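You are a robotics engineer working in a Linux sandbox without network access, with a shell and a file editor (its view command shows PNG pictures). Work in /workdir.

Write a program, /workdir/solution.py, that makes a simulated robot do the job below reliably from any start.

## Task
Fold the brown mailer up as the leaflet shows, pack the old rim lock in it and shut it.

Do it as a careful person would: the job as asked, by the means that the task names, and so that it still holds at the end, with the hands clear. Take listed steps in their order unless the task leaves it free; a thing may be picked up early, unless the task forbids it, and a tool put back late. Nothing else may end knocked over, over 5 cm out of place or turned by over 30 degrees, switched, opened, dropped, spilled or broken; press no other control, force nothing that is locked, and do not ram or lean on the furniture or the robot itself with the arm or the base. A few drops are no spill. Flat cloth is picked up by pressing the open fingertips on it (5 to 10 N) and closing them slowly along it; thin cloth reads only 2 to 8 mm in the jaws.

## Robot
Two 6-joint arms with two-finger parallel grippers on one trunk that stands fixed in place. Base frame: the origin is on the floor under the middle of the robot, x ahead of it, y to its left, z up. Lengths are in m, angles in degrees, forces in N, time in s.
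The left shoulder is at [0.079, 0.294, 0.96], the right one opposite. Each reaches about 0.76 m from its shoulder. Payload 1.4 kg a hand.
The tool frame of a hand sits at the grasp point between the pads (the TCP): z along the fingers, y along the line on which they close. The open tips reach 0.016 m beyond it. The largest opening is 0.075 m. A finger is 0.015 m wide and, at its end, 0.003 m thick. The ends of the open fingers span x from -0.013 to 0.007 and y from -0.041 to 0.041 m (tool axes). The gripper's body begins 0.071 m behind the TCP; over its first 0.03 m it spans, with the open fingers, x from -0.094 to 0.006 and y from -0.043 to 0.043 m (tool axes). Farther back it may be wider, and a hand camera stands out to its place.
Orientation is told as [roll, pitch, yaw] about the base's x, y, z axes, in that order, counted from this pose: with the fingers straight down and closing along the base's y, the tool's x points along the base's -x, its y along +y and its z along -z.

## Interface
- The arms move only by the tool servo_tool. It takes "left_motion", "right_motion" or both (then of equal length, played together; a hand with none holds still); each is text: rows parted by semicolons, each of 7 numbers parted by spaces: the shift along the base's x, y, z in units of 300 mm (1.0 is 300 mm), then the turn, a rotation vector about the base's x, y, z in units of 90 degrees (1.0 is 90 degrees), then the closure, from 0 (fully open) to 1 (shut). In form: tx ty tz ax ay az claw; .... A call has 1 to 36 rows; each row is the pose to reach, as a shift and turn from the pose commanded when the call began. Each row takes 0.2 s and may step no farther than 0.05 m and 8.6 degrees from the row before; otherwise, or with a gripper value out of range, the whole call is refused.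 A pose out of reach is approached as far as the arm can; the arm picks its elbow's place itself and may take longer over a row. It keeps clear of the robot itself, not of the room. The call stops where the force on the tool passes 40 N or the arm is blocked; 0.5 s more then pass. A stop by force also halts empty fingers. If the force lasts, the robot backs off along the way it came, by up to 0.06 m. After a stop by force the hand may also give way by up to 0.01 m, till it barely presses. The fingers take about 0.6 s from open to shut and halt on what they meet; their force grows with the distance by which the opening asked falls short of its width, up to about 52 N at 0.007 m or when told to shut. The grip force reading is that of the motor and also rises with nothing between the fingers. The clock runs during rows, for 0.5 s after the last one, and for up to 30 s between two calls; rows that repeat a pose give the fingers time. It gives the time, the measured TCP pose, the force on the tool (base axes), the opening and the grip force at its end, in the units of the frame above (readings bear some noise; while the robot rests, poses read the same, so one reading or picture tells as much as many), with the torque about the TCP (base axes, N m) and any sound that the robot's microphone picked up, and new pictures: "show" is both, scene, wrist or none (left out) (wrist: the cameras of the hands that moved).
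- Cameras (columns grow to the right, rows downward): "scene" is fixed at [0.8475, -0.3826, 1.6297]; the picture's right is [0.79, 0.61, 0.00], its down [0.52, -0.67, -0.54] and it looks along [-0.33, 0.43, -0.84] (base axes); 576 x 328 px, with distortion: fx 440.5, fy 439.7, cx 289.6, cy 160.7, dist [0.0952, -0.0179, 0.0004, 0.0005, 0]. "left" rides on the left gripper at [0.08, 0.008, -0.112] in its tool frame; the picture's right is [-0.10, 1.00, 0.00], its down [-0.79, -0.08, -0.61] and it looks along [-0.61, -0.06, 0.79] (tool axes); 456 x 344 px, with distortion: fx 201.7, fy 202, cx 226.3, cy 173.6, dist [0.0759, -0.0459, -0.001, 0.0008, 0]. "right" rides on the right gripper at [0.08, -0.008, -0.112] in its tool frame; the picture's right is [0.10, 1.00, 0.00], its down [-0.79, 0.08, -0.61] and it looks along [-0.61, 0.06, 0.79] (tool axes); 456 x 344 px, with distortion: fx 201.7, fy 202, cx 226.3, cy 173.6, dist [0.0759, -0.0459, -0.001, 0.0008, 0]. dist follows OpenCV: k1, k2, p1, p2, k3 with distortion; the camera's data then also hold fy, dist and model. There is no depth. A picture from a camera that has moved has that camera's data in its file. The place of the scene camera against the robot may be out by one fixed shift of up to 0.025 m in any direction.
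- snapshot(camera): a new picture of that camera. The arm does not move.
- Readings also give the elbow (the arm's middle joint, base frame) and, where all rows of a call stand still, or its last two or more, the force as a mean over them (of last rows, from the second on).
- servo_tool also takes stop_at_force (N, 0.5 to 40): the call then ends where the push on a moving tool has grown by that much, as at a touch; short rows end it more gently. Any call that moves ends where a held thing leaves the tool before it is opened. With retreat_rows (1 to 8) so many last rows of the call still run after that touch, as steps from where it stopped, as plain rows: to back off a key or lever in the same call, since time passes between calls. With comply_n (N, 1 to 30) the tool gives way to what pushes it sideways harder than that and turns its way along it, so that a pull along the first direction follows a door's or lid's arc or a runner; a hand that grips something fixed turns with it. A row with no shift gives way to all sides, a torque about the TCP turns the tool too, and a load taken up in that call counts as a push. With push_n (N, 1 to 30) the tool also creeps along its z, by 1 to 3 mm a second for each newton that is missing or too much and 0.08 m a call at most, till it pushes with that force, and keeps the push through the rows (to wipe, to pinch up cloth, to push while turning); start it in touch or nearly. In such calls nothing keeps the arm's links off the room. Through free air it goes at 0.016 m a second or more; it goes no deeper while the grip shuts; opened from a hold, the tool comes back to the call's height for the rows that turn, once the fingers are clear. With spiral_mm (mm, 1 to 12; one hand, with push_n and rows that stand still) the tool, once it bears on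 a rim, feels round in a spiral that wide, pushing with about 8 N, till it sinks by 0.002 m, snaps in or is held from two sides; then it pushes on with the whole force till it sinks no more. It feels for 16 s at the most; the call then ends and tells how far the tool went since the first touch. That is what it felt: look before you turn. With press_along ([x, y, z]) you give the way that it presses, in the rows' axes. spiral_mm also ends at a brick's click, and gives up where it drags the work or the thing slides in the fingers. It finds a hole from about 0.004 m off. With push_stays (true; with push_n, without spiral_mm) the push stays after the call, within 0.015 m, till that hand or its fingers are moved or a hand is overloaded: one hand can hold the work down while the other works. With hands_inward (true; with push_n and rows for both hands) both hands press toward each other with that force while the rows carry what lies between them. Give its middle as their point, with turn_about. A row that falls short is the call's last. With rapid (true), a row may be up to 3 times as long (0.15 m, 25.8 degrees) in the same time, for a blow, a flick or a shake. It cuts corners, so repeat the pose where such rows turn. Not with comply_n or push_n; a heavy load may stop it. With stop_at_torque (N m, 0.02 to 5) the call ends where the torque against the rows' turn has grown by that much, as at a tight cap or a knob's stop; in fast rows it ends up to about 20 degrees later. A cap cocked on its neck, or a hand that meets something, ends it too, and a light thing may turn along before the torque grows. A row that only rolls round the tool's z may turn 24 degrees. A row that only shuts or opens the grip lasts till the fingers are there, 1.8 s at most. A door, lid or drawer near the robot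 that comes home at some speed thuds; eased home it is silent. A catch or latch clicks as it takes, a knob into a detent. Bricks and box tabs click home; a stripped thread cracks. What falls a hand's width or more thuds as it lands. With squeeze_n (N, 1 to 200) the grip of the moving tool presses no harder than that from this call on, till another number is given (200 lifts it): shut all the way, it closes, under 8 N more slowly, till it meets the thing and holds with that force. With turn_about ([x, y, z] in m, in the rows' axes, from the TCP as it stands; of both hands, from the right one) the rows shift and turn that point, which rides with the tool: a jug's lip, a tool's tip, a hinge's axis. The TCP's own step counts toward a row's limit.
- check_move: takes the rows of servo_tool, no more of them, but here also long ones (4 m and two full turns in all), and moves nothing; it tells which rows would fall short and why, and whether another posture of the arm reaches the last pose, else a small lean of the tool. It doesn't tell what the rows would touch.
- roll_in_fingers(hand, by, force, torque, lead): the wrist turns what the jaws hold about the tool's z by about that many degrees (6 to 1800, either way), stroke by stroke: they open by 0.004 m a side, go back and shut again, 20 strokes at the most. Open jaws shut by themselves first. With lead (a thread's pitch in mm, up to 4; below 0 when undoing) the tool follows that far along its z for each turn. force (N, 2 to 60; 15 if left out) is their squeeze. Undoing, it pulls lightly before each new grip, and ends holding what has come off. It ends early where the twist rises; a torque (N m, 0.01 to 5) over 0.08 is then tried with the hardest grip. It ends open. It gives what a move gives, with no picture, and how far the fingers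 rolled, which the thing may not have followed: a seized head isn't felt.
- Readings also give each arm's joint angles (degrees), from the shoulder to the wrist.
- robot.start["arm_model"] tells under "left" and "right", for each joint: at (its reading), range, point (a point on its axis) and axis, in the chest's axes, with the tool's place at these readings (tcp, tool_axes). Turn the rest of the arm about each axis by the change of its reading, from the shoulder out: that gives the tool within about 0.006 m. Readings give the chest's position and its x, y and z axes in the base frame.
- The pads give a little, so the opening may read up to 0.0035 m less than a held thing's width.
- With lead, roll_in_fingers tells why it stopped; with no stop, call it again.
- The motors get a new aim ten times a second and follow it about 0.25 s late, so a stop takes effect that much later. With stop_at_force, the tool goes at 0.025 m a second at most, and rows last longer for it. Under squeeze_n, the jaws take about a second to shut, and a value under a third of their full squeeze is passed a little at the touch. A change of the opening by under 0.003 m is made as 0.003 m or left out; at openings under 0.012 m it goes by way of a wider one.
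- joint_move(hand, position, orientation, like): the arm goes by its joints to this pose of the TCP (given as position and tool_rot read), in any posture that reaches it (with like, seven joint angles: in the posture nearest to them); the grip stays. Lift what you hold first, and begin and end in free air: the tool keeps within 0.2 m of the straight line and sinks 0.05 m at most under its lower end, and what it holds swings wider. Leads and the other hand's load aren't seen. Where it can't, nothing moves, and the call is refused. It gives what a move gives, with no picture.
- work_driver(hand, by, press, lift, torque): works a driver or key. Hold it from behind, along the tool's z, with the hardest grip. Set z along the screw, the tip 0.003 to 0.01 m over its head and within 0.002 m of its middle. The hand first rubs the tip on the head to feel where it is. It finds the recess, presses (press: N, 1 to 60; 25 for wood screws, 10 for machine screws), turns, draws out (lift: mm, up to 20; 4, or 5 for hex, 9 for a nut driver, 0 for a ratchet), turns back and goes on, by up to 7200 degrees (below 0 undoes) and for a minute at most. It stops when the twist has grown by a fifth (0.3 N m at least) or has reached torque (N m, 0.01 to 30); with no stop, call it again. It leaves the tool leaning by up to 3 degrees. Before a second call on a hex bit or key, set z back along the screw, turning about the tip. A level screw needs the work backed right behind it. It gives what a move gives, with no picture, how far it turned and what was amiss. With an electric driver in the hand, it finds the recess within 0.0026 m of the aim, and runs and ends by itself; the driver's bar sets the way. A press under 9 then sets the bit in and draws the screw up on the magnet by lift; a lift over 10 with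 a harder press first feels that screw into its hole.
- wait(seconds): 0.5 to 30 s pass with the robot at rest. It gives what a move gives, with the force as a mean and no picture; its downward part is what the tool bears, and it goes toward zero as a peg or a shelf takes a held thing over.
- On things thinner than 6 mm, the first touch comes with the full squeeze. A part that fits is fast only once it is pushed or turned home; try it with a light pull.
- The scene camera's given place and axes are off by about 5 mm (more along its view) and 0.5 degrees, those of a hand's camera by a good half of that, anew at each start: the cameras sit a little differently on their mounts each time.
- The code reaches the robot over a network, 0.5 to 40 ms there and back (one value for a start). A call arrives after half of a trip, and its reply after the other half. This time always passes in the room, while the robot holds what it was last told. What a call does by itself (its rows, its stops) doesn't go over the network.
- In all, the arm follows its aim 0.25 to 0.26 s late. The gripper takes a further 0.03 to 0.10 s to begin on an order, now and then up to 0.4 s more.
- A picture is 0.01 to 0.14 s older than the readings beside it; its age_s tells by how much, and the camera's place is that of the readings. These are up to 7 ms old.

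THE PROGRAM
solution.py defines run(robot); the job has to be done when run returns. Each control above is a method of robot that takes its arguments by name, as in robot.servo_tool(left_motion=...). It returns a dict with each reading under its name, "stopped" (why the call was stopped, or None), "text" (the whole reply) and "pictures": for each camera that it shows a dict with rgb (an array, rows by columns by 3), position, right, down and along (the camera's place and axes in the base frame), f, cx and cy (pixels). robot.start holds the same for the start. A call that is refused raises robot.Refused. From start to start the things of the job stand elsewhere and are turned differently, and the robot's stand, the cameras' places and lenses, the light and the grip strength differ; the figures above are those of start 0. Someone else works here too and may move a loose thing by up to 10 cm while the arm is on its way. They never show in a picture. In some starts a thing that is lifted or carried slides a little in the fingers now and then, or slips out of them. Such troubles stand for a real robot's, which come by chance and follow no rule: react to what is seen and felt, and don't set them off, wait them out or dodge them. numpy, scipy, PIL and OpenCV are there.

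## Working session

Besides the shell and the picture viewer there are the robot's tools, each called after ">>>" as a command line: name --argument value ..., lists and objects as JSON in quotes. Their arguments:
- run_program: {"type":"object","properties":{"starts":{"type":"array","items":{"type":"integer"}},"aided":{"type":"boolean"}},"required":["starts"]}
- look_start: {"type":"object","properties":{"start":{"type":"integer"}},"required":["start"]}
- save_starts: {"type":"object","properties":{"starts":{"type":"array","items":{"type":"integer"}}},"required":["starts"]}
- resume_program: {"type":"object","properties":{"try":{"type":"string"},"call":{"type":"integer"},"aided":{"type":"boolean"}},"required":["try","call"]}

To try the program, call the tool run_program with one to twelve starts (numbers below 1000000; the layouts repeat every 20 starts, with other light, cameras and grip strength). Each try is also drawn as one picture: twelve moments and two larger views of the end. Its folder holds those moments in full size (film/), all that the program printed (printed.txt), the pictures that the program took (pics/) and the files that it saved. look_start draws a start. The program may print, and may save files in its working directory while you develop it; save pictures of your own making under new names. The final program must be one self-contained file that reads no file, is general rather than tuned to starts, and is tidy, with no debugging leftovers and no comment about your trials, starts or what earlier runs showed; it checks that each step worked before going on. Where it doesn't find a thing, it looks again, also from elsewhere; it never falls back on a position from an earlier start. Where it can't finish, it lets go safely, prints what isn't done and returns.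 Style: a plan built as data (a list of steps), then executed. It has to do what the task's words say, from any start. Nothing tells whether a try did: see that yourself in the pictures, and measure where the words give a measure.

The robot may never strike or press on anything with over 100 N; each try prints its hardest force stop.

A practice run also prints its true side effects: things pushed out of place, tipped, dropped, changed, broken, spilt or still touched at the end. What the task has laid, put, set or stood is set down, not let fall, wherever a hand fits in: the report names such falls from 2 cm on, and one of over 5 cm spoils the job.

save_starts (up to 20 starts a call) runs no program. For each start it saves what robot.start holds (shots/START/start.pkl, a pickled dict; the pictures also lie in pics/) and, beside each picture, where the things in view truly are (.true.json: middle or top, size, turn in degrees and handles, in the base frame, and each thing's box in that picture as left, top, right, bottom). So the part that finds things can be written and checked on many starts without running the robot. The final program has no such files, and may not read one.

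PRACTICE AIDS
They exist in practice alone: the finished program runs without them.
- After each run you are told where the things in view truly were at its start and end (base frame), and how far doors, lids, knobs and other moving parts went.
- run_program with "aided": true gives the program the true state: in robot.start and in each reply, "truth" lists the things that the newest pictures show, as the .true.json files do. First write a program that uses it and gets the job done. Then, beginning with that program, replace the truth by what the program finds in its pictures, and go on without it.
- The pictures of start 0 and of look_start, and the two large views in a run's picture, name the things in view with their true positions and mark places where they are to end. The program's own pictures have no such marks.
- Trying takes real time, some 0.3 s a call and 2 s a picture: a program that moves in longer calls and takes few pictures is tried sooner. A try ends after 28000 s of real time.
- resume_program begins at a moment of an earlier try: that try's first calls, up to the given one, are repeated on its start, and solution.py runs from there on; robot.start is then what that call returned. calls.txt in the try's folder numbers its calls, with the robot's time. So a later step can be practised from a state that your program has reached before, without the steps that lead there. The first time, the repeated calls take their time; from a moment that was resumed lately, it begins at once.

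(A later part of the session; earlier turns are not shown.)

>>> resume_program --try "112_start501" --call 560 --aided true

```text
start 501: the program ran to its end; ended at 1196 s after 293 calls; force stops 0; side effects: none; picture: runs/118_start501/film.png
truly, at the start (base frame, m): brown mailer middle [0.336, 0.317, 0.741], turned -9.0 degrees; old rim lock middle [0.599, 0.351, 0.75], turned -3.0 degrees; brown mailer inside top [0.336, 0.321, 0.743], turned -9.0 degrees; brown mailer left back ear middle [0.242, 0.405, 0.741], turned to 0.0 degrees (shut 90.0, open 0.0); brown mailer back wall middle [0.347, 0.39, 0.741], turned to -0.0 degrees (shut 90.0, open 0.0); brown mailer left outer wall middle [0.225, 0.334, 0.741], turned to -0.0 degrees (shut 90.0, open 0.0); brown mailer left lid wing middle [0.265, 0.476, 0.741], turned to 0.0 degrees (shut 90.0, open 0.0); brown mailer left wall top middle [0.198, 0.338, 0.741], turned to -0.0 degrees (shut 90.0, open 0.0); brown mailer lid middle [0.358, 0.461, 0.741], turned to -0.0 degrees (shut 90.0, open 0.0); brown mailer left inner wall middle [0.171, 0.342, 0.741], turned to 0.0 degrees (shut 90.0, open 0.0); brown mailer left front ear middle [0.22, 0.262, 0.741], turned to -0.0 degrees (shut 90.0, open 0.0); brown mailer front wall middle [0.325, 0.245, 0.741], turned to 0.0 degrees (shut 90.0, open 0.0); brown mailer tuck flap middle [0.368, 0.529, 0.741], turned to -0.0 degrees (shut 90.0, open 0.0); brown mailer right back ear middle [0.451, 0.373, 0.741], turned to 0.0 degrees (shut 90.0, open 0.0); brown mailer right lid wing middle [0.451, 0.448, 0.741], turned to 0.0 degrees (shut 90.0, open 0.0); brown mailer right outer wall middle [0.447, 0.301, 0.741], turned to -0.0 degrees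 (shut 90.0, open 0.0)
truly, at the end (base frame, m): brown mailer middle [0.397, 0.261, 0.741], turned -79.0 degrees; old rim lock middle [0.599, 0.351, 0.75], turned -3.0 degrees; brown mailer inside top [0.401, 0.261, 0.743], turned -79.0 degrees; brown mailer left lid wing middle [0.45, 0.366, 0.833], turned to -1.1 degrees (shut 90.0, open 0.0); brown mailer left wall top middle [0.381, 0.344, 0.789], turned to 94.6 degrees (shut 90.0, open 0.0); brown mailer tuck flap middle [0.496, 0.279, 0.894], turned to -0.6 degrees (shut 90.0, open 0.0); brown mailer left outer wall middle [0.381, 0.348, 0.766], turned to 89.4 degrees (shut 90.0, open 0.0); brown mailer left inner wall middle [0.382, 0.341, 0.766], turned to 84.5 degrees (shut 90.0, open 0.0); brown mailer lid middle [0.467, 0.274, 0.833], turned to -25.0 degrees (shut 90.0, open 0.0); brown mailer front wall middle [0.349, 0.251, 0.765], turned to 90.5 degrees (shut 90.0, open 0.0); brown mailer back wall middle [0.446, 0.27, 0.766], turned to 89.2 degrees (shut 90.0, open 0.0); brown mailer right lid wing middle [0.485, 0.181, 0.834], turned to 0.0 degrees (shut 90.0, open 0.0); brown mailer right inner wall middle [0.415, 0.168, 0.789], turned to 77.4 degrees (shut 90.0, open 0.0); brown mailer right front ear middle [0.385, 0.172, 0.764], turned to 89.0 degrees (shut 90.0, open 0.0); brown mailer right back ear middle [0.441, 0.182, 0.764], turned to 87.9 degrees (shut 90.0, open 0.0); brown mailer right wall top middle [0.419, 0.145, 0.783], turned to 44.2 degrees (shut 90.0, open 0.0)
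truly, parts that move: brown mailer left back ear turns from 90 (shut) to 0 (open) degrees: 0 at the start, 0 to 89.4 on the way, 89.4 at the end; brown mailer back wall turns from 90 (shut) to 0 (open) degrees: -0 at the start, -0 to 89.2 on the way, 89.2 at the end; brown mailer left outer wall turns from 90 (shut) to 0 (open) degrees: -0 at the start, -0 to 89.4 on the way, 89.4 at the end; brown mailer left lid wing turns from 90 (shut) to 0 (open) degrees: 0 at the start, -1.1 to 0 on the way, -1.1 at the end; brown mailer left wall top turns from 90 (shut) to 0 (open) degrees: -0 at the start, -0 to 94.8 on the way, 94.6 at the end; brown mailer lid turns from 90 (shut) to 0 (open) degrees: -0 at the start, -25 to -0 on the way, -25 at the end; brown mailer left inner wall turns from 90 (shut) to 0 (open) degrees: 0 at the start, 0 to 84.5 on the way, 84.5 at the end; brown mailer left front ear turns from 90 (shut) to 0 (open) degrees: -0 at the start, -0 to -0 on the way, -0 at the end
roll the right side wall over: the side wall is not between the fingers
roll the right side wall over: the side wall is not between the fingers
roll the right side wall over: the side wall is not between the fingers
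```

```bash
cd /workdir && cat runs/118*/trace.txt | grep -v '^    [0-9]* lock' | sed -E 's/\|l\(-?[0-9]+ -5[0-9] 1[0-9]\) e\([^)]*\) w2//' | grep -E "=|MARK|>|TROUBLE|heard|look|END|reach" | cut -c1-130 | head -70 | tail -n +18
```

```text
  509 t896 box(408 232 -94) |r(99 -5 35) e(-2 -3 -3) w0 ro=78
  510 t896 box(408 232 -94) |r(99 -5 52) e(2 -3 -8) w0  ro=80
  511 t897 box(408 232 -94) |r(91 0 95) e(-7 2 7) w0  ro=38
  513 t899 box(407 232 -94) |r(64 -8 65) e(-2 -8 -7) w29  ro=25 ri=65
  514 t900 box(407 232 -94) |r(82 -5 81) e(0 -4 -4) w0  ro=27
  516 t903 box(407 232 -94) |r(159 -2 23) e(1 -1 1) w68  ro=32 rt=48 ri=68
  517 t904 box(407 232 -94) |r(113 0 45) e(-11 1 15) w68  ro=62 rt=44 ri=64
  518 t906 box(407 232 -94) |r(89 0 52) e(-11 0 17) w68  rbe=91 ro=90
  522 t910 box(408 234 -93) |r(86 3 53) e(-10 6 25) w6 rt=60 ri=119
  524 t912 box(408 234 -93) |r(86 1 51) e(-10 4 23) w7 rt=64 ri=102
  525 t915 box(409 234 -93) |r(86 -1 48) e(-10 3 38) w7 ri=100
  526 t916 box(409 234 -93) |r(91 2 53) e(-5 6 25) w18 rbe=88 ro=78 rt=54 ri=72
  531 t922 box(409 233 -93) |r(86 2 53) e(-9 6 25) w5 rbe=90 ro=91 rt=33 ri=131
TROUBLE 532 the side wall is not between the fingers
  535 t925 box(409 233 -93) |r(88 2 55) e(2 0 0) w30 rbe=88 ro=74 rt=38 ri=80
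  536 t926 box(409 233 -93) |r(87 -13 79) e(1 0 -1) w30 ro=52 ri=75
MARK 543 t938 stage 5
   look 546 err(1 1 1) cov0.99 ro 90/52 rt 90/38 ri 90/75
 > roll the right side wall over: right m13 opt 5/10
   look 550 err(2 0 0) cov0.99 ro 90/52 rt 90/38 ri 90/75
   look 559 err(1 0 0) cov0.99 ro 90/52 rt 90/38 ri 90/75
  560 t957 box(404 236 -94) |l(-45 -50 23) e(-1 -1 -2) w2 tilt=13
  563 t961 box(402 235 -94) |l(-42 -49 16) e(-1 -2 -1) w2 tilt=2
  564 t962 box(400 237 -94) |l(-44 -49 12) e(-5 -4 -3) w2 tilt=0
  571 t969 box(400 237 -94) |r(61 -5 65) e(-1 -8 -8) w30 |l(-43 -49 12) e(-5 -4 -3) w2 ro=47 rt=45 ri=79
  572 t970 box(400 237 -94) |r(44 -4 70) e(-11 -8 17) w52 |l(-43 -49 12) e(-4 -4 -3) w2 rbe=85
  574 t972 box(400 237 -94) |r(46 -2 53) e(-19 -6 33) w52  ro=40
  575 t973 box(399 231 -94) |r(85 2 26) e(1 -2 -2) w2 rbe=88 ro=6 ri=75
TROUBLE 576 the side wall is not between the fingers
  579 t976 box(399 231 -94) |r(85 -1 26) e(1 -1 0) w27 rbe=86
MARK 587 t989 stage 5
   look 590 err(2 1 0) cov0.99 ro 97/6 rt 90/44 ri 90/75
 > roll the right side wall over: right m9 opt 3/10
   look 594 err(2 0 0) cov0.99 ro 96/6 ri 90/75
   look 603 err(1 0 0) cov1.00 lt 82/95 ro 95/6 rt 90/44 ri 90/75
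  604 t1009 box(393 234 -95) |l(-45 -51 23) e(-1 -2 -2) w2 tilt=13
  607 t1013 box(393 232 -94) |l(-44 -49 15) e(0 -1 -1) w2 ro=19 tilt=2
  608 t1014 box(392 234 -95)  tilt=0
  609 t1015 box(393 237 -93) |r(114 7 36) e(-14 8 16) w0  ro=56
  610 t1016 box(393 237 -93) |r(109 6 39) e(-20 8 19) w0 ro=65
  611 t1016 box(393 237 -93) |r(114 5 34) e(-14 6 14) w0 ro=57
  612 t1017 box(393 237 -93) |r(120 3 29) e(-8 4 9) w0 ro=48
  613 t1018 box(393 237 -93) |r(122 1 27) e(-6 3 7) w0 ro=45
  614 t1019 box(393 237 -93) |r(108 1 39) e(-8 2 7) w0  ro=65
  617 t1021 box(393 237 -93) |r(111 0 37) e(-5 1 5) w0 ro=62
  618 t1022 box(393 237 -93) |r(113 -1 36) e(-4 1 4) w0 ro=60
  619 t1023 box(393 237 -93) |r(95 -3 40) e(-3 -2 2) w0  rbe=89 ro=84
  622 t1025 box(393 237 -93) |r(97 -3 37) e(-2 -2 -1) w0 ro=82
  623 t1026 box(392 237 -93) |r(93 -3 57) e(-2 -3 -3) w0 |l(-44 -49 12) e(-6 -3 -3) w2 ro=85
  624 t1027 box(392 237 -93) |r(88 0 93) e(-8 0 5) w0 |l(-44 -49 12) e(-5 -3 -3) w2 ro=42
  626 t1029 box(392 237 -93) |r(64 -8 64) e(0 -8 -8) w30 |l(-44 -49 12) e(-5 -3 -3) w2 ro=39 ri=79
  627 t1030 box(392 237 -93) |r(80 -4 81) e(1 -4 -4) w0 |l(-44 -49 12) e(-5 -3 -3) w2 ri=75
  630 t1034 box(392 237 -93) |r(114 1 44) e(-7 1 14) w68 |l(-44 -49 12) e(-5 -3 -3) w2 ro=59
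```

```bash
cd /workdir && ls && cat b.sh && wc -l src/*.py && diff -r src /tmp/src_112 | head -300
```

```text
__pycache__
a_.py
avg.npy
b.sh
b_.py
backs.py
c_.py
cal.py
cal2.py
cal3.pkl
cal3.py
cal4.py
cal5.py
cal6.py
cal7.py
dev
e1.py
ears.py
ed.py
edgeset.py
fb.py
feas.py
film.py
first.py
fitb.py
geo.py
k.py
k2.py
k3.py
kall.sh
kin.py
kin3.py
layouts.pkl
lib.py
locks.py
lockset.py
mk.sh
mock.py
mont.py
o.sh
off.py
old
oo.sh
pics
poses.pkl
probe.py
rolls.py
runs
sab.txt
shots
show.py
solution.py
src
st.py
start0
t1.py
t10.py
t11.py
t12.py
t2.py
t3.py
t4.py
t5.py
t6.py
t7.py
t8.py
t9.py
tr.sh
trayset.py
u1.py
u2.py
u3.py
u4.py
u5.py
u6.py
u7.py
util.py
v
w.py
#!/bin/bash
# b.sh final | b.sh UPTO [state]
cd /workdir; cat src/core.py src/rig.py src/card.py src/eye.py src/plan.py src/moves.py src/job.py > solution.py
if [ "$1" != final ]; then cat src/dbg.py >> solution.py; echo "UPTO=${1:-11}; LIMIT=${LIMIT:-1500}; FINE=${FINE:-0}; COUNT=${COUNT:-99}; STAGE=${STAGE:-0}; STATES=[$([ -n "$2" ] && echo "'$(ls -d /workdir/runs/$2*)/m$3.pkl'")]" >> solution.py; fi
python -m py_compile solution.py
   115 src/card.py
   327 src/core.py
   123 src/dbg.py
   297 src/eye.py
   697 src/job.py
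   294 src/moves.py
   295 src/plan.py
   150 src/rig.py
  2298 total
diff -r src/core.py /tmp/src_112/core.py
305,310d304
< def strained(arm, ways, poses):
<     """Like `stack`, for the poses that are commanded so that the soft arm pushes as these waypoints say."""
<     q, pushes = inverse(arm, *stack(ways, poses))[0], placed([way.push for way in ways], poses * [0, 0, 1])
<     return forward(arm, q + deflection(arm, q, placed([way.point for way in ways], poses), pushes))[:2]
< 
< 
diff -r src/dbg.py /tmp/src_112/dbg.py
107,113d106
<     if d and STAGE:
<         for c in CAMERAS: spy.snapshot(camera=c)
<         J.stage=STAGE; J.doubted=set(); J.dislike.clear(); m=spy.T['brown mailer']; J.mailer.pose=(*m['centre'][:2],m['yaw'])
<         J.mailer.bend({k:spy.T[n]['now'] for k,n in TN.items() if n in spy.T and 'now' in spy.T[n]})
<         J.played.update({s:globals().get('PLAYED',0) for s in PLAN if s.stage==5})
<         l=spy.T['old rim lock']; J.lock.pose=(*l['centre'][:2],l['yaw'])
<         for h in SIDE: J.arms.adrift.add(h); J.arms.aim[h]=J.arms.aim[h].but(gap=J.arms.width(h)); J.arms.relax(h)
116,117d108
<         if globals().get('BELIEF'):
<             s=[s for s in PLAN if s.stage==5][1]; J.mailer.bend({k:90 for k in list(s.leaves)[:3]}); J.doubted.add(s); J.played[s]=1; J.look([n for t in PLAN if t.stage==5 and not t.is_done(J) for n in t.leaves],spans=(.2,.2,80))
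diff -r src/job.py /tmp/src_112/job.py
450,452c450
<         """Tips the mailer to get under a side flap, rolls the wall over, and presses it home.
< 
<         How the flap is taken depends on whether it looks bent. Every third try goes against its looks."""
---
>         """Tips the mailer to get under a side flap, rolls the wall over, and presses it home."""
457,459c455
<         ways = second_roll(work.ways, side) if (top + inner > 45) != (self.played[step] % 3 == 2) else work.ways
<         self.played[step] += 1
<         self.doubted.add(step)
---
>         ways = second_roll(work.ways, side) if top + inner > 45 else work.ways
467c463
<             if not 5.5 < self.arms.grip(arm, 0) < 16:
---
>             if self.arms.grip(arm, 0) < 5.5:
469d464
<             self.mailer.bend(step.leaves)
476,477d470
<         if self.arms.clicks > clicks or self.played[step] > 2:
<             self.doubted.discard(step)
diff -r src/moves.py /tmp/src_112/moves.py
181d180
<         options[-1].hardest = [options[-1].ways[-1].by(0, 0, -14).but(push=(0, 0, -force)) for force in (5, 10)]
186,188c185
<     """A side flap that has been bent is raised by its outer wall, and the fingers come round to take it from outside.
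< 
<     One finger then keeps that wall upright while the other turns the inner wall down."""
---
>     """A side flap that has been bent is raised by its outer wall, and the fingers come round to take it from outside."""
191c188
<     wide = ways[6].but(gap=68, finger=-ways[-2].finger)
---
>     wide = ways[6].but(gap=60, finger=-ways[-2].finger)
194,197c191,194
<     around = [ways[8].slack(), at(ways[6], 150, 85), at(wide, 150, 22), at(wide, 115, 30, 2, 1), at(wide, 91, 35, 4)]
<     narrow = [at(way, 90, z, 4, -2, gap=gap, finger=wide.finger)
<               for way, z, gap in zip(ways[-4:], (33, 27, 20), (54, 48, 42))]
<     return ways[:2] + under + ways[7:10] + around + narrow + ways[-1:]
---
>     around = [ways[8].slack(), at(ways[6], 150, 85), at(wide, 145, 20), at(wide, 115, 28, 2, 1),
>               at(wide, 94, 33, 3, insist=3)]
>     narrow = [way.but(gap=gap) for way, gap in zip(ways[-4:], (46, 40, 34, 0))]
>     return ways[:2] + under + ways[7:10] + around + narrow
diff -r src/plan.py /tmp/src_112/plan.py
36d35
<         self.hardest = [max(ways + hardest, key=lambda way: np.linalg.norm(way.push))]
217,218d215
<                     ends = strained(arm, work[i].hardest, poses[some]), strained(OTHER[arm], hold[j].hardest, poses[some])
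<                     least = np.minimum(least, arms_apart(*ends[::SIDE[arm]]).min(-1) + 20)
```

```bash
cd /workdir && sed -n 120,205p src/moves.py && sed -n 425,500p src/job.py
```

```text
        axes = blade(90, lean, flip, sway)
        low, up = Way((u, -260, 13), axes), push_round(u, FRONT, 165, (78, 95, 112), axes)
        over = push_round(u, FRONT, 44, (65, 90, 112, 132, 150, 169), axes, insist=18)
        steep = low.but(axes=blade(90, 15, flip, sway))
        ways = [steep.by(0, -5, 97), steep, low.by(0, 14, -8), low.by(0, 36, -9)]
        ways += [*lift_edge(u, FRONT, 185, (14, 30, 47, 62), axes), *up, *eased(up[:2])]
        ways += [low.by(0, 70, 110), low.by(0, 45, 0), low.by(0, 160, 3), *over[:-1], over[-1].but(stay=2 * SET)]
        ways += [*eased(over[2:5]), Way((u, -70, 60), axes), Way((u, -115, 110), axes), Way((u, -135, 210), axes)]
        options.append(Option(ways, (45 - lean) / 10 + abs(sway - 10) / 20).mirror(y=-1))
        options[-1].keys += options[-1].ways[2:4]
    return options


def sweep(axes, start, angles, force=1.5, insist=0, reach=32):
    """The shut fingers sweep a flap round an upright crease at the front right, far past square, so that it stays in."""
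    ways = [Way(start, axes).by(50, 0, 60), Way(start, axes)]
    for angle, c, s in zip(angles, *cs(angles)):
        way = Way((85 + min(32 * c, reach), FRONT + 32 * s, 16), axes, np.array([-s, c, 0]) * force, insist=insist)
        ways.append(way.slack() if angle < 0 else way)
    return ways[:-1] + [ways[-1].but(insist=4, stay=SET), ways[-2].slack().by(25, -5, 45), ways[-2].slack().by(80, 0, 85)]


def front_ear(side):
    shapes = SWEEPS + [(180, 30, 1, 15), (160, 30, 1, 0), (135, 30, 1, -15), (200, 30, 1, 22)]
    return [Option(sweep(blade(*shape), (112, -90, 16), (-45, *SWEPT, 138)), k / 4).mirror(side)
            for k, shape in enumerate(shapes)]


def back_sweeps(last, reach=32):
    """Sweeps that are held to their arc, so that the fingers do not slide along the flap into its crease."""
    return [sweep(blade(*shape), (100, -108, 16), (-72, -40, *SWEPT, last), 2.3, 3.5, reach)
            for shape in SWEEPS + [(200, 45, -1, 15)]]


def back_ear(side):
    """The sweep bends the back wall outward, where its ears would prop the side walls, so it is pushed upright again."""
    options = []
    for cost, ways in zip((0, 0.25, 0.5, 6, 1, 0.75), back_sweeps(137)):
        behind, round_back = ways[1].but(at=(80, FRONT - 30, 16)), [way.slack() for way in ways[-4:2:-1]]
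        against = behind.but(at=(78, FRONT - 5, 16), push=(0, 2.5, 0))
        options.append(Option(ways[:-2] + round_back + [behind, *[against] * 3, behind, ways[0]], cost).mirror(side, -1))
    return options


def side_wall(side):
    """The fingers raise a side flap, roll its inner wall over, and squeeze the two walls together."""
    options = []
    for lean, sway in itertools.product((45, 30), (30, 20, 40)):
        def axes(now):
            return blade(90, now, 1, sway)
        ways = [Way((-15, -235, 80), axes(lean)), Way((-15, -215, 20), axes(lean)), Way((-15, -163, 15), axes(lean))]
        ways += lift_edge(0, -END, 102, (35, 50, 65), axes(lean), 110, 18)
        ways += push_round(0, -END, 86, (80, 92), axes(30), 110)
        for way, gap in zip(push_round(0, -END, 38, (120, 150, 180), axes(20), 110, 49.7), (0, 30, 52)):
            ways.append(way.but(gap=gap, finger=1))
        last = ways[-1]
        ways += [last.but(at=(0, -54, 36), axes=axes(10), push=(0, -2, -3)),
                 last.but(at=(0, -60, 20), axes=axes(0), push=(0, -2.5, -2))]
        ways.append(Way((0, -85, 24), axes(0)))
        options.append(Option([way.on((0, 0, 90)) for way in ways], (45 - lean) / 10 + abs(sway - 30) / 10).mirror(side))
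        options[-1].keys.append(lifted(options[-1].ways[-1], 60))
        options[-1].hardest = [options[-1].ways[-1].by(0, 0, -14).but(push=(0, 0, -force)) for force in (5, 10)]
    return options


def second_roll(ways, side):
    """A side flap that has been bent is raised by its outer wall, and the fingers come round to take it from outside.

    One finger then keeps that wall upright while the other turns the inner wall down."""
    def at(like, u, z, inward=0, upward=0, **changes):
        return like.slack().but(at=(u * side, 0, z), push=(-inward * side, 0, upward), **changes)
    wide = ways[6].but(gap=68, finger=-ways[-2].finger)
    under = [at(ways[2], 132, 14), at(ways[2], 122, 20, 3, 4, insist=4), at(ways[2], 110, 32, 4, 2.5, insist=4),
             at(ways[6], 92, 38, 5, insist=4), at(ways[6], 88, 60, 2)]
    around = [ways[8].slack(), at(ways[6], 150, 85), at(wide, 150, 22), at(wide, 115, 30, 2, 1), at(wide, 91, 35, 4)]
    narrow = [at(way, 90, z, 4, -2, gap=gap, finger=wide.finger)
              for way, z, gap in zip(ways[-4:], (33, 27, 20), (54, 48, 42))]
    return ways[:2] + under + ways[7:10] + around + narrow + ways[-1:]


def lock_grasp(flip, sway, floor=(0, 0, 0), gap=OPEN):
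    """Down onto the lock from above, the fingers closing across its width."""
    way = Way(floor, blade(90, 0, flip, sway), gap=gap).by(0, 0, 4)
    return Option([way.by(0, 0, 75), way.by(0, 0, 30), way], abs(sway - 15) / 10)


    def fold(self, step, arm, work, hold):
        self.take(OTHER[arm], hold)
        self.approach(arm, work.ways[0])
        self.do({arm: work.ways[1]}, step=20)
        deeper = 6 * (step in self.doubted)
        miss = self.stroke(arm, [way.by(*deeper * unit(way.push)) if way.stay else way for way in work.ways[2:]], hold)
        if miss > 22 + deeper:
            raise Trouble('the card did not give way')
        self.played[step] += 1
        self.doubted.discard(step)
        self.finish(step, arm, hold)
        astray = max(abs(self.mailer[name] - angle) for name, angle in step.leaves.items())
        if self.played[step] == 1 and any(way.stay for way in work.ways) and (miss > 7 or astray > 20):
            self.doubted.add(step)

    def finish(self, step, arm, hold=None, watch=True):
        """Takes the hands away, and sees how the creases have come to rest."""
        self.mailer.bend({name: angle for name, angle in step.leaves.items() if name not in self.sprung})
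        self.perch(arm)
        if hold:
            self.release({OTHER[arm]: hold})
        self.mailer.bend(step.leaves)
        self.look(step.leaves if watch else ())

    def roll(self, step, arm, work, hold):
        """Tips the mailer to get under a side flap, rolls the wall over, and presses it home.

        How the flap is taken depends on whether it looks bent. Every third try goes against its looks."""
        other, firm, side = OTHER[arm], hold.ways[-1], np.sign(work.ways[0].at[0])
        self.take(other, hold)
        self.approach(arm, work.ways[0])
        _, top, inner, *_ = (self.mailer[name] for name in step.leaves)
        ways = second_roll(work.ways, side) if (top + inner > 45) != (self.played[step] % 3 == 2) else work.ways
        self.played[step] += 1
        self.doubted.add(step)
        self.do({other: tipped(firm, side)})
        self.do({arm: ways[1:3]}, step=20)
        self.do({other: [tipped(firm, side, 2), firm]}, step=8)
        self.stroke(arm, ways[3:-1], hold)
        clicks, astride = self.arms.clicks, work.ways[-1].by(0, 0, 4)
        self.do({arm: astride})
        for squeeze in (6, 9, 12):
            if not 5.5 < self.arms.grip(arm, 0) < 16:
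                raise Trouble('the side wall is not between the fingers')
            self.mailer.bend(step.leaves)
            wall, low = self.arms.where(arm).at[:2], astride.by(0, 0, -18).but(push=(0, 0, -3 - 1.2 * squeeze))
            self.do({arm: astride.but(push=0.8 * low.push)}, dwell=3, squeeze_n=squeeze)
            self.do({arm: low}, step=3, dwell=3)
            self.do({arm: [low.slack().but(gap=14), astride.but(gap=18, insist=2)]}, dwell=2, squeeze_n=200)
            if self.arms.clicks > clicks:
                break
        if self.arms.clicks > clicks or self.played[step] > 2:
            self.doubted.discard(step)
        top = astride.on(self.frame[arm]).but(at=(*wall - 3 * unit(wall - 1000 * self.frame[arm][:2]), 51))
        self.arms.track({arm: [top.but(gap=25, insist=2).by(0, 0, 18)]}, dwell=3)
        if self.arms.clicks > clicks:
            self.arms.go({arm: top.by(0, 0, 15)}, dwell=3)
            self.arms.go({arm: [top, top.but(push=(0, 0, -10))]}, step=5, dwell=3)
            self.arms.go({arm: top})
        self.arms.go({arm: top.by(0, 0, 40)})
        self.finish(step, arm, hold, watch=self.arms.clicks == clicks)

    def lift_lock(self, arm, grasp, then):
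        self.reach_lock(arm, grasp.ways, then)
        self.do({arm: grasp.ways}, step=20)
        if abs(self.arms.grip(arm, 0) - 1000 * LOCK_SIZE[1]) > 6:
            raise Trouble('the fingers missed the lock')
        self.do({arm: loaded(grasp.ways[0])}, step=20, laden=True)

    def lower_lock(self, arm, put, pose):
        self.frame[arm] = pose
        self.do({arm: loaded(put.ways[0]).but(insist=3)}, laden=True)
        self.do({arm: [*map(loaded, put.ways[1:]), put.ways[-1].but(gap=0)]}, step=10, laden=True)
        if self.arms.where(arm).at[2] > 22 or self.arms.width(arm) < 45:
            raise Trouble('the lock did not come down where it should')
        self.arms.grip(arm, put.ways[-1].gap)
```

```bash
cd /workdir && cat src/rig.py && sed -n 1,140p src/job.py && nproc
```

```text
SHORT = r'(left|right) hand out of reach.*?\(row (\d+):.*?short by ([\d.]+) m'


class Trouble(Exception):
    """Something did not go as planned."""


class Arms:
    """Moves the hands along waypoints, making up for the arms' errors, friction and softness."""

    def __init__(self, robot):
        self.robot, self.last, self.clicks, self.adrift, self.shortfall = robot, robot.start, 0, set(), 0.0
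        self.errors = dict.fromkeys(SIDE, USUAL)
        self.heading = {arm: np.zeros(6) for arm in SIDE}
        self.command = {arm: self.reading(arm) for arm in SIDE}
        self.aim = {arm: self.where(arm, Way((0, 0, 0), DOWN, gap=OPEN)) for arm in SIDE}

    def reading(self, arm):
        axes = Rotation.from_euler('xyz', self.last[arm + '_tool_rot'], degrees=True).as_matrix() @ DOWN
        return np.array(self.last[arm + '_position'], float), axes

    def pose(self, arm):
        q = inverse(arm, *self.reading(arm))[0]
        return true_pose(arm, self.errors[arm], q + sag(arm, q))

    def where(self, arm, like=None):
        like = like or self.aim[arm]
        return like.slack().holding(*self.pose(arm))

    def width(self, arm):
        return 1000 * self.last[arm + '_width']

    def go(self, paths, step=30.0, swing=7.0, dwell=0, lead=LEAD, laden=False, **options):
        """Both hands run through their waypoints together, at most `step` mm and `swing` degrees a row."""
        paths = {arm: [self.aim[arm]] + ([ways] if isinstance(ways, Way) else list(ways))
                 for arm, ways in paths.items()}
        rows = {arm: [] for arm in paths}
        for legs in zip(*map(itertools.pairwise, paths.values())):
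            count = max(math.ceil(max(1000 * np.linalg.norm(b.tcp - a.tcp) / step,
                                      np.linalg.norm(turn_of(b.axes @ a.axes.T)) / swing, 0.2)
                                  + np.linalg.norm(b.push - a.push) / 4 - 0.1) for a, b in legs)
            for arm, (a, b) in zip(paths, legs):
                rows[arm] += [a.toward(b, (i + 1) / count) for i in range(count)]
        orders = self.split({arm: self.orders(arm, ways + ways[-1:] * dwell, lead) for arm, ways in rows.items()})
        self.aim.update({arm: ways[-1] for arm, ways in rows.items()})
        self.shortfall = 0.0
        while any(orders.values()):
            done = self.send({arm: some[:36] for arm, some in orders.items()}, laden, options)
            orders = self.split({arm: some[done:] for arm, some in orders.items()})

    def track(self, paths, within=3.0, **options):
        """Like `go`, but the first hand insists and stays where its waypoints say. Tells its last miss in mm."""
        arm, first, extra, miss = next(iter(paths)), 0, np.zeros(3), np.zeros(3)
        for k, way in enumerate(paths[arm]):
            if way.insist or k + 1 == len(paths[arm]):
                some = {each: ways[first:k + 1] for each, ways in paths.items()}
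                extra, first = extra * 0.6 * (first == k and way.insist > 0), k + 1
                some[arm][-1] = way.but(push=way.push + extra)
                self.go(some, **options)
                for _ in range(max(4, round(0.6 * way.insist)) if way.insist else 0):
                    miss = way.at - self.where(arm).at
                    if np.linalg.norm(miss) > within:
                        extra = extra + 0.7 * np.linalg.solve(give(arm, way) + np.eye(3), miss)
                        extra *= min(1, way.insist / np.linalg.norm(extra))
                        lead = min(options.get('lead', LEAD), LEAD + 0.005 - np.linalg.norm(miss) / 1000)
                        self.go({arm: way.but(push=way.push + extra)}, **{**options, 'lead': max(lead, 0.06)})
                if way.stay:
                    self.go({arm: self.aim[arm]}, dwell=round(5 * way.stay))
                    miss = way.at - self.where(arm).at
        return np.linalg.norm(miss)

    def grip(self, arm, gap, force=200):
        """Moves only the fingers, till they come to rest. Tells their opening."""
        self.aim[arm] = self.aim[arm].but(gap=gap)
        for _ in range(4):
            before = self.width(arm)
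            self.send({arm: [(*self.command[arm], 1 - gap / OPEN)]}, False, {'squeeze_n': force})
            if abs(self.width(arm) - before) < 0.7 or abs(self.width(arm) - gap) < 3.5:
                break
        return self.width(arm)

    def relax(self, arm):
        """Takes the place where the hand is as its aim."""
        self.aim[arm] = self.where(arm)
        if arm in self.adrift:
            self.command[arm] = self.reading(arm)
            self.settle(arm)

    def settle(self, arm):
        """Tells the arm its pose outright, if a call was cut short or the hand is not where it should be."""
        if arm in self.adrift or math.dist(self.where(arm).at, self.aim[arm].at) > 15:
            tcp, axes = self.command[arm]
            rot = Rotation.from_matrix(axes @ DOWN).as_euler('xyz', degrees=True)
            like = np.insert(inverse(arm, tcp, axes)[0], 2, 0)
            with contextlib.suppress(self.robot.Refused):
                self.last = self.robot.joint_move(hand=arm, position=list(tcp), orientation=list(rot), like=list(like))
                self.adrift.discard(arm)

    def orders(self, arm, ways, lead):
        """The poses to command, at most `lead` beyond the hand: it counts as blocked if it trails them by much more."""
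        before, orders = self.aim[arm].joints(arm), []
        for way in ways:
            q = way.joints(arm)
            self.heading[arm] = np.clip(self.heading[arm] + (q - before) / 0.2, -1, 1)
            before = q
            bend = deflection(arm, q, way.point, way.push)
            bend *= lead / max(math.dist(forward(arm, q + bend)[0], way.tcp), lead)
            q = motors(arm, self.errors[arm], way.tcp, way.axes)[0] - sag(arm, q) + STICTION * self.heading[arm] + bend
            orders.append((*forward(arm, q)[:2], float(np.clip(1 - way.gap / OPEN, 0, 1))))
        return orders

    def split(self, orders):
        """Divides the rows that step farther than a row may."""
        done = {arm: [(*self.command[arm], None)] for arm in orders}
        for row in zip(*orders.values()):
            legs = [(done[arm][-1], order) for arm, order in zip(orders, row)]
            count = 1 + int(max(max(np.linalg.norm(b[0] - a[0]) / 0.049, np.linalg.norm(turn_of(b[1] @ a[1].T)) / 8.4)
                                for a, b in legs))
            for arm, (a, b) in zip(orders, legs):
                done[arm] += [(a[0] + (b[0] - a[0]) * t, turn(turn_of(b[1] @ a[1].T) * t) @ a[1], b[2])
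                              for t in np.arange(1, count + 1) / count]
        return {arm: some[1:] for arm, some in done.items()}

    def send(self, orders, laden, options):
        """Plays the rows, and tells how many of them are done with."""
        motions = {}
        for arm, some in orders.items():
            tcp, axes = self.command[arm]
            rows = [(*(p - tcp) / 0.3, *turn_of(m @ axes.T) / 90, claw) for p, m, claw in some]
            motions[arm + '_motion'] = ';'.join(' '.join('%.6f' % x for x in row) for row in rows)
        self.last = self.robot.servo_tool(**motions, **options)
        stop, text = self.last['stopped'], self.last['text']
        self.clicks += 'heard: click' in text
        short = {arm: (int(row), float(by)) for arm, row, by in re.findall(SHORT, text)}
        done = min([row for row, _ in short.values()] + [36])
        for arm, some in orders.items():
            tcp, axes, _ = some[:done][-1]
            if arm in short:
                tcp = tcp + short[arm][1] * unit(self.reading(arm)[0] - tcp)
            self.command[arm] = tcp, axes
        self.command.update({arm: self.reading(arm) for arm in SIDE if stop})
        self.adrift |= set(SIDE if stop else short)
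        self.shortfall += sum(by for _, by in short.values())
        if self.shortfall > 0.025:
            raise Trouble('a pose was out of reach')
        if stop and (laden or 'left the tool' not in stop):
            raise Trouble(stop)
        return max(int(re.search(r'row (\d+)', stop)[1]) - 1, 1) if stop else done


# ---------------------------------------------------------------- the job

FRICTION, HALF_SHUT, SHUT, TRIES = 0.4, 25, 72, 9
POLE = Block((0, 0, 0), 0.07, 0.07, 1.0)
HOME = {arm: Way((270, 380 * side, 260), DOWN, gap=OPEN) for arm, side in SIDE.items()}
FINELY, CLOSE, NEARBY, ANYWHERE = 0.0025, (0.015, 0.015, 12), (0.12, 0.12, 85), ((0.5, 0.05, 0), (0.33, 0.55, 85))


def moved(before, now, degrees):
    return math.dist(before[:2], now[:2]) > 0.03 or abs(wrap(before[2] - now[2])) > degrees


class Step:
    """A line of the plan. Steps of one stage may come in any order; those of an earlier stage are not gone back to.

    One hand does one of the `work` options while the other does one of the `hold` options. `leaves` gives the
    angles at which creases should then rest. The step is done once the first of them is seen to reach `least`,
    which sinks by `slack`, then faster, each further time that the hand has felt the card give way."""

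    def __init__(self, stage, name, play=None, shape=None, work=(), hold=(), least=0, leaves=None, slack=0):
        self.stage, self.name, self.play, self.shape, self.work, self.hold = stage, name, play, shape, work, hold
        self.least, self.leaves, self.slack = least, leaves or {}, slack

    def is_done(self, job):
        least = self.least - self.slack * max(job.played[self] - 1, 0) ** 2
        return self.stage < job.stage or job.mailer[next(iter(self.leaves))] >= least and self not in job.doubted

    def rank(self, job, poses):
        return job.planner().rank(self.work, self.hold, poses)


class Raise(Step):
    """A step that swings much of the card up, for which it must be out from under the robot."""
    swept = footprint((131, -80), (120, 175), height=90)

    def rank(self, job, poses):
        return capped(super().rank(job, poses), 1000 * off_beam(placed(self.swept, poses)).min(-1) + 10)


class Survey(Step):
    """The step that finds everything."""

    def is_done(self, job):
        return job.surveyed


class Clear(Step):
    """The step that makes room to work."""

    def is_done(self, job):
        return not job.crowded


class Fetch(Step):
    """The step that drags the lock to where a hand can take it."""

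    def is_done(self, job):
        return job.packed or job.lock_reach(job.lock.pose[None])[0] >= ENOUGH

    def rank(self, job, poses):
        return job.planner(lock=False).rank_drag(self.work, job.lock.pose, job.lock_goal(), poses, job.mailer.own_cloud())


class Pack(Step):
    """The step that takes the lock with one of the `hold` options and sets it down with one of the `work` options.

    For that the tray must stand well in from the table's edge."""

    def is_done(self, job):
        return job.packed

    def rank(self, job, poses):
        planner = job.planner(lock=False)
        best = planner.rank_transfer(self.hold, job.lock.pose, self.work, poses, job.mailer.own_cloud())
        return capped(best, planner.inside(poses) - 58)


class Kink(Step):
    """The step that folds the tuck flap, at a place where the lid can then be shut with one of the `hold` options."""

    def is_done(self, job):
        return job.mailer['lid'] >= SHUT or job.mailer['tuck'] >= self.least - 20 * (job.mailer['lid'] >= HALF_SHUT)

    def rank(self, job, poses):
        best = job.planner().rank(self.work, (), poses)
        best[:, :2] = np.minimum(best[:, :2], job.planner().rank(self.hold, (), poses)[:, :2])
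        return best


class Shut(Step):
    """The step that brings the open lid forward."""

    def is_done(self, job):
        return job.mailer['lid'] >= HALF_SHUT


class Tuck(Step):
    """The step that shuts a lid that has sprung half open. As that is in the way of any towing, less room has to do."""

    def is_done(self, job):
        return not HALF_SHUT <= job.mailer['lid'] < SHUT

    def rank(self, job, poses):
        return super().rank(job, poses) + (0, 14, 0, 0, 0)


class Press(Step):
    """The step that makes sure by touch that the lid is down."""

    def is_done(self, job):
        return job.home


class Job:
    def __init__(self, robot):
        self.robot, self.arms = robot, Arms(robot)
        self.eyes = Eyes(self.arms)
        self.mailer, self.lock, self.leaflet = Thing(blank()), Thing(LOCK, side=90, top=90), Thing(LEAFLET, face=63)
        self.surveyed, self.crowded, self.packed, self.home = False, None, False, False
        self.edge, self.frame, self.sprung, self.busy = np.array([1.0, 0, 0]), {}, {}, set()
        self.stage, self.doubted, self.played, self.dislike = 0, set(), collections.Counter(), collections.Counter()

    def planner(self, lock=True):
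        blocks = [POLE, Block(self.leaflet.pose, *LEAFLET_SIZE), Block(self.lock.pose, *LOCK_SIZE)]
        return Planner(self.arms.errors, self.edge, blocks if lock and not self.packed else blocks[:2], self.dislike)

    # looking

    def survey(self):
        """Finds everything, then looks at the flat blank from several sides to learn how the arms are out of true."""
        views = self.eyes.views()
        self.find_mailer(views)
        self.map_table(views)
        earlier = {arm: [self.arms.aim[arm].joints(arm)] for arm in SIDE}
        for _ in range(4):
            for arm in SIDE:
                self.perch(arm, unlike=earlier[arm])
                earlier[arm].append(self.arms.aim[arm].joints(arm))
2
```

```bash
cd /workdir && ls runs | tail -8 && ls runs/118*/ | head -30 && tail -60 runs/118*/trace.txt | cut -c1-220
```

```text
112_start509
113_start461
113_start501
114_start501
115_start501
116_start501
117_start501
118_start501
calls.txt
film
film.png
log.pkl
looks
m476.pkl
m543.pkl
m587.pkl
m656.pkl
m761.pkl
out.txt
pics
printed.txt
solution.py
trace.txt
  703 t1124 box(398 263 -79) |r(109 7 52) e(-18 8 32) w0 
  704 t1125 box(398 263 -79) |r(96 2 54) e(-19 2 22) w0 |l(-43 -50 11) e(-4 -6 -4) w2 rt=44
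  705 t1126 box(398 263 -79) |r(98 3 52) e(-16 3 20) w0 
  706 t1127 box(398 263 -79) |r(99 4 52) e(-16 4 20) w0 
  707 t1128 box(398 263 -79) |r(99 4 52) e(-16 4 20) w0 
  708 t1128 box(398 263 -79) |r(99 4 52) e(-16 4 20) w0 
  709 t1129 box(398 263 -79) |r(74 -2 55) e(-23 -2 17) w0 |l(-43 -50 11) e(-4 -5 -4) w2 
  710 t1130 box(398 263 -79) |r(76 0 54) e(-21 0 16) w0 
  711 t1131 box(398 263 -79) |r(77 1 54) e(-20 0 16) w0 
  712 t1132 box(398 263 -79) |r(77 1 54) e(-20 0 16) w0 
  713 t1132 box(398 263 -79) |r(77 1 54) e(-20 1 16) w0 
  714 t1133 box(398 263 -79) |r(79 -4 64) e(-14 -5 4) w0 |l(-43 -50 11) e(-4 -5 -4) w2 ro=43
  715 t1134 box(398 263 -79) |r(84 -4 90) e(-10 -4 3) w0 |l(-43 -50 11) e(-4 -5 -4) w2 
  716 t1135 box(398 263 -79) |r(65 -8 83) e(-12 -8 -2) w0 |l(-43 -50 11) e(-4 -5 -4) w2 
  717 t1136 box(398 263 -79) |r(57 -10 65) e(-5 -11 -7) w30 |l(-43 -50 11) e(-4 -5 -4) w2 ri=80
  718 t1137 box(398 263 -79) |r(76 -5 81) e(-1 -6 -4) w0 |l(-43 -50 11) e(-4 -6 -4) w2 ri=78
  719 t1139 box(398 263 -79) |r(156 0 84) e(1 1 -1) w0 |l(-43 -50 11) e(-4 -6 -4) w2 
  720 t1140 box(398 263 -79) |r(155 -1 21) e(0 0 -1) w68 |l(-43 -50 11) e(-4 -6 -4) w2 
  721 t1141 box(398 263 -79) |r(106 4 43) e(-14 4 13) w68 |l(-43 -50 11) e(-4 -6 -4) w2 ro=69
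  722 t1142 box(398 263 -79) |r(89 3 46) e(-7 2 11) w68 |l(-43 -50 11) e(-4 -6 -4) w2 ro=90
  723 t1143 box(398 264 -78) |r(89 1 39) e(-7 2 6) w54 |l(-43 -50 11) e(-4 -5 -4) w2 
  724 t1144 box(398 264 -78) |r(88 0 31) e(-8 1 4) w48 |l(-43 -50 11) e(-4 -6 -4) w2 
  725 t1145 box(398 264 -78) |r(88 0 26) e(-8 1 6) w40 |l(-44 -50 11) e(-5 -6 -4) w2 rt=50 ri=86
   stroke miss 26
  726 t1146 box(398 261 -79) |r(86 2 23) e(-1 1 -5) w8 rt=65 ri=115
  727 t1147 box(398 261 -79) |r(86 2 23) e(-1 1 -5) w8 
  728 t1149 box(397 261 -79) |r(87 0 20) e(-1 -1 -8) w9 
  729 t1151 box(397 261 -79) |r(87 -1 5) e(-1 -3 -5) w9 rt=70 ri=110
  730 t1153 box(397 261 -79) |r(90 0 20) e(2 -2 -8) w19 rt=66
  731 t1154 box(397 261 -79) |r(86 1 29) e(-2 0 1) w19 rt=62 ri=108
  732 t1155 box(397 261 -79) |r(86 1 29) e(-2 0 1) w8 rt=64 ri=115
  733 t1156 box(397 261 -79) |r(86 1 29) e(-2 0 1) w8 
  734 t1158 box(397 261 -79) |r(87 -2 25) e(-1 -3 -3) w9 
  735 t1160 box(397 261 -79) |r(88 -1 12) e(-1 -3 2) w9 rt=72 ri=108
  736 t1162 box(397 261 -79) |r(86 0 25) e(-2 -2 -3) w19 rt=62
  737 t1164 box(397 261 -79) |r(86 1 27) e(-2 -1 -1) w19 ri=106
  738 t1165 box(397 261 -79) |r(84 2 31) e(-4 0 3) w19 ro=88 rt=60 ri=102
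  739 t1166 box(397 261 -79) |r(86 2 32) e(-2 1 4) w18 ri=104
  740 t1167 box(397 261 -79) |r(85 3 32) e(-3 1 4) w18 
  741 t1168 box(397 261 -79) |r(88 3 31) e(0 2 3) w8 ro=90 rt=64 ri=116
  742 t1169 box(397 261 -79) |r(88 3 32) e(0 2 4) w8 
  743 t1171 box(397 261 -79) |r(87 -1 27) e(-1 -3 -1) w9 
  744 t1174 box(397 261 -79) |r(87 -1 24) e(-1 -2 14) w9 rt=70 ri=110
  745 t1176 box(397 261 -79) |r(88 0 24) e(0 -2 -4) w18 rt=63
  746 t1177 box(397 261 -79) |r(87 0 25) e(-1 -2 -3) w18 
  747 t1178 box(397 261 -79) |r(85 2 28) e(-3 0 0) w18 ri=106
  748 t1180 box(397 261 -79) |r(88 -1 61) e(3 -4 -8) w25 ro=75 rt=45 ri=78
  749 t1181 box(397 261 -79) |r(83 4 73) e(-2 1 4) w25 ro=52
  750 t1182 box(397 261 -79) |r(82 5 74) e(-2 1 5) w25 
  751 t1184 box(397 261 -79) |r(83 5 73) e(-1 1 4) w25 
  752 t1185 box(397 261 -79) |r(83 4 73) e(-1 1 4) w25 
  753 t1186 box(397 261 -79) |r(86 2 88) e(1 -1 -3) w0 
  754 t1189 box(397 261 -79) |r(197 -53 270) e(1 0 1) w75 
  755 t1190 box(397 261 -79) |l(-42 -49 12) e(1 0 1) w2 
  756 t1191 box(397 261 -79) |l(-44 -50 11) e(0 0 0) w75 
  757 t1193 box(397 261 -79) |l(-40 -44 90) e(0 -1 0) w75 
  758 t1196 box(397 261 -79) |l(-96 -13 174) e(-1 0 0) w75 
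   look 761 err(2 0 0) cov0.99 lt 77/95 rt 90/44 ri 90/77
MARK 761 t1196 stage 5
END t1196 real594 ['roll the right side wall over', 'pack the lock'] li-25 tu-1 lw-1 ro52 rt44 ri77 rw0
```

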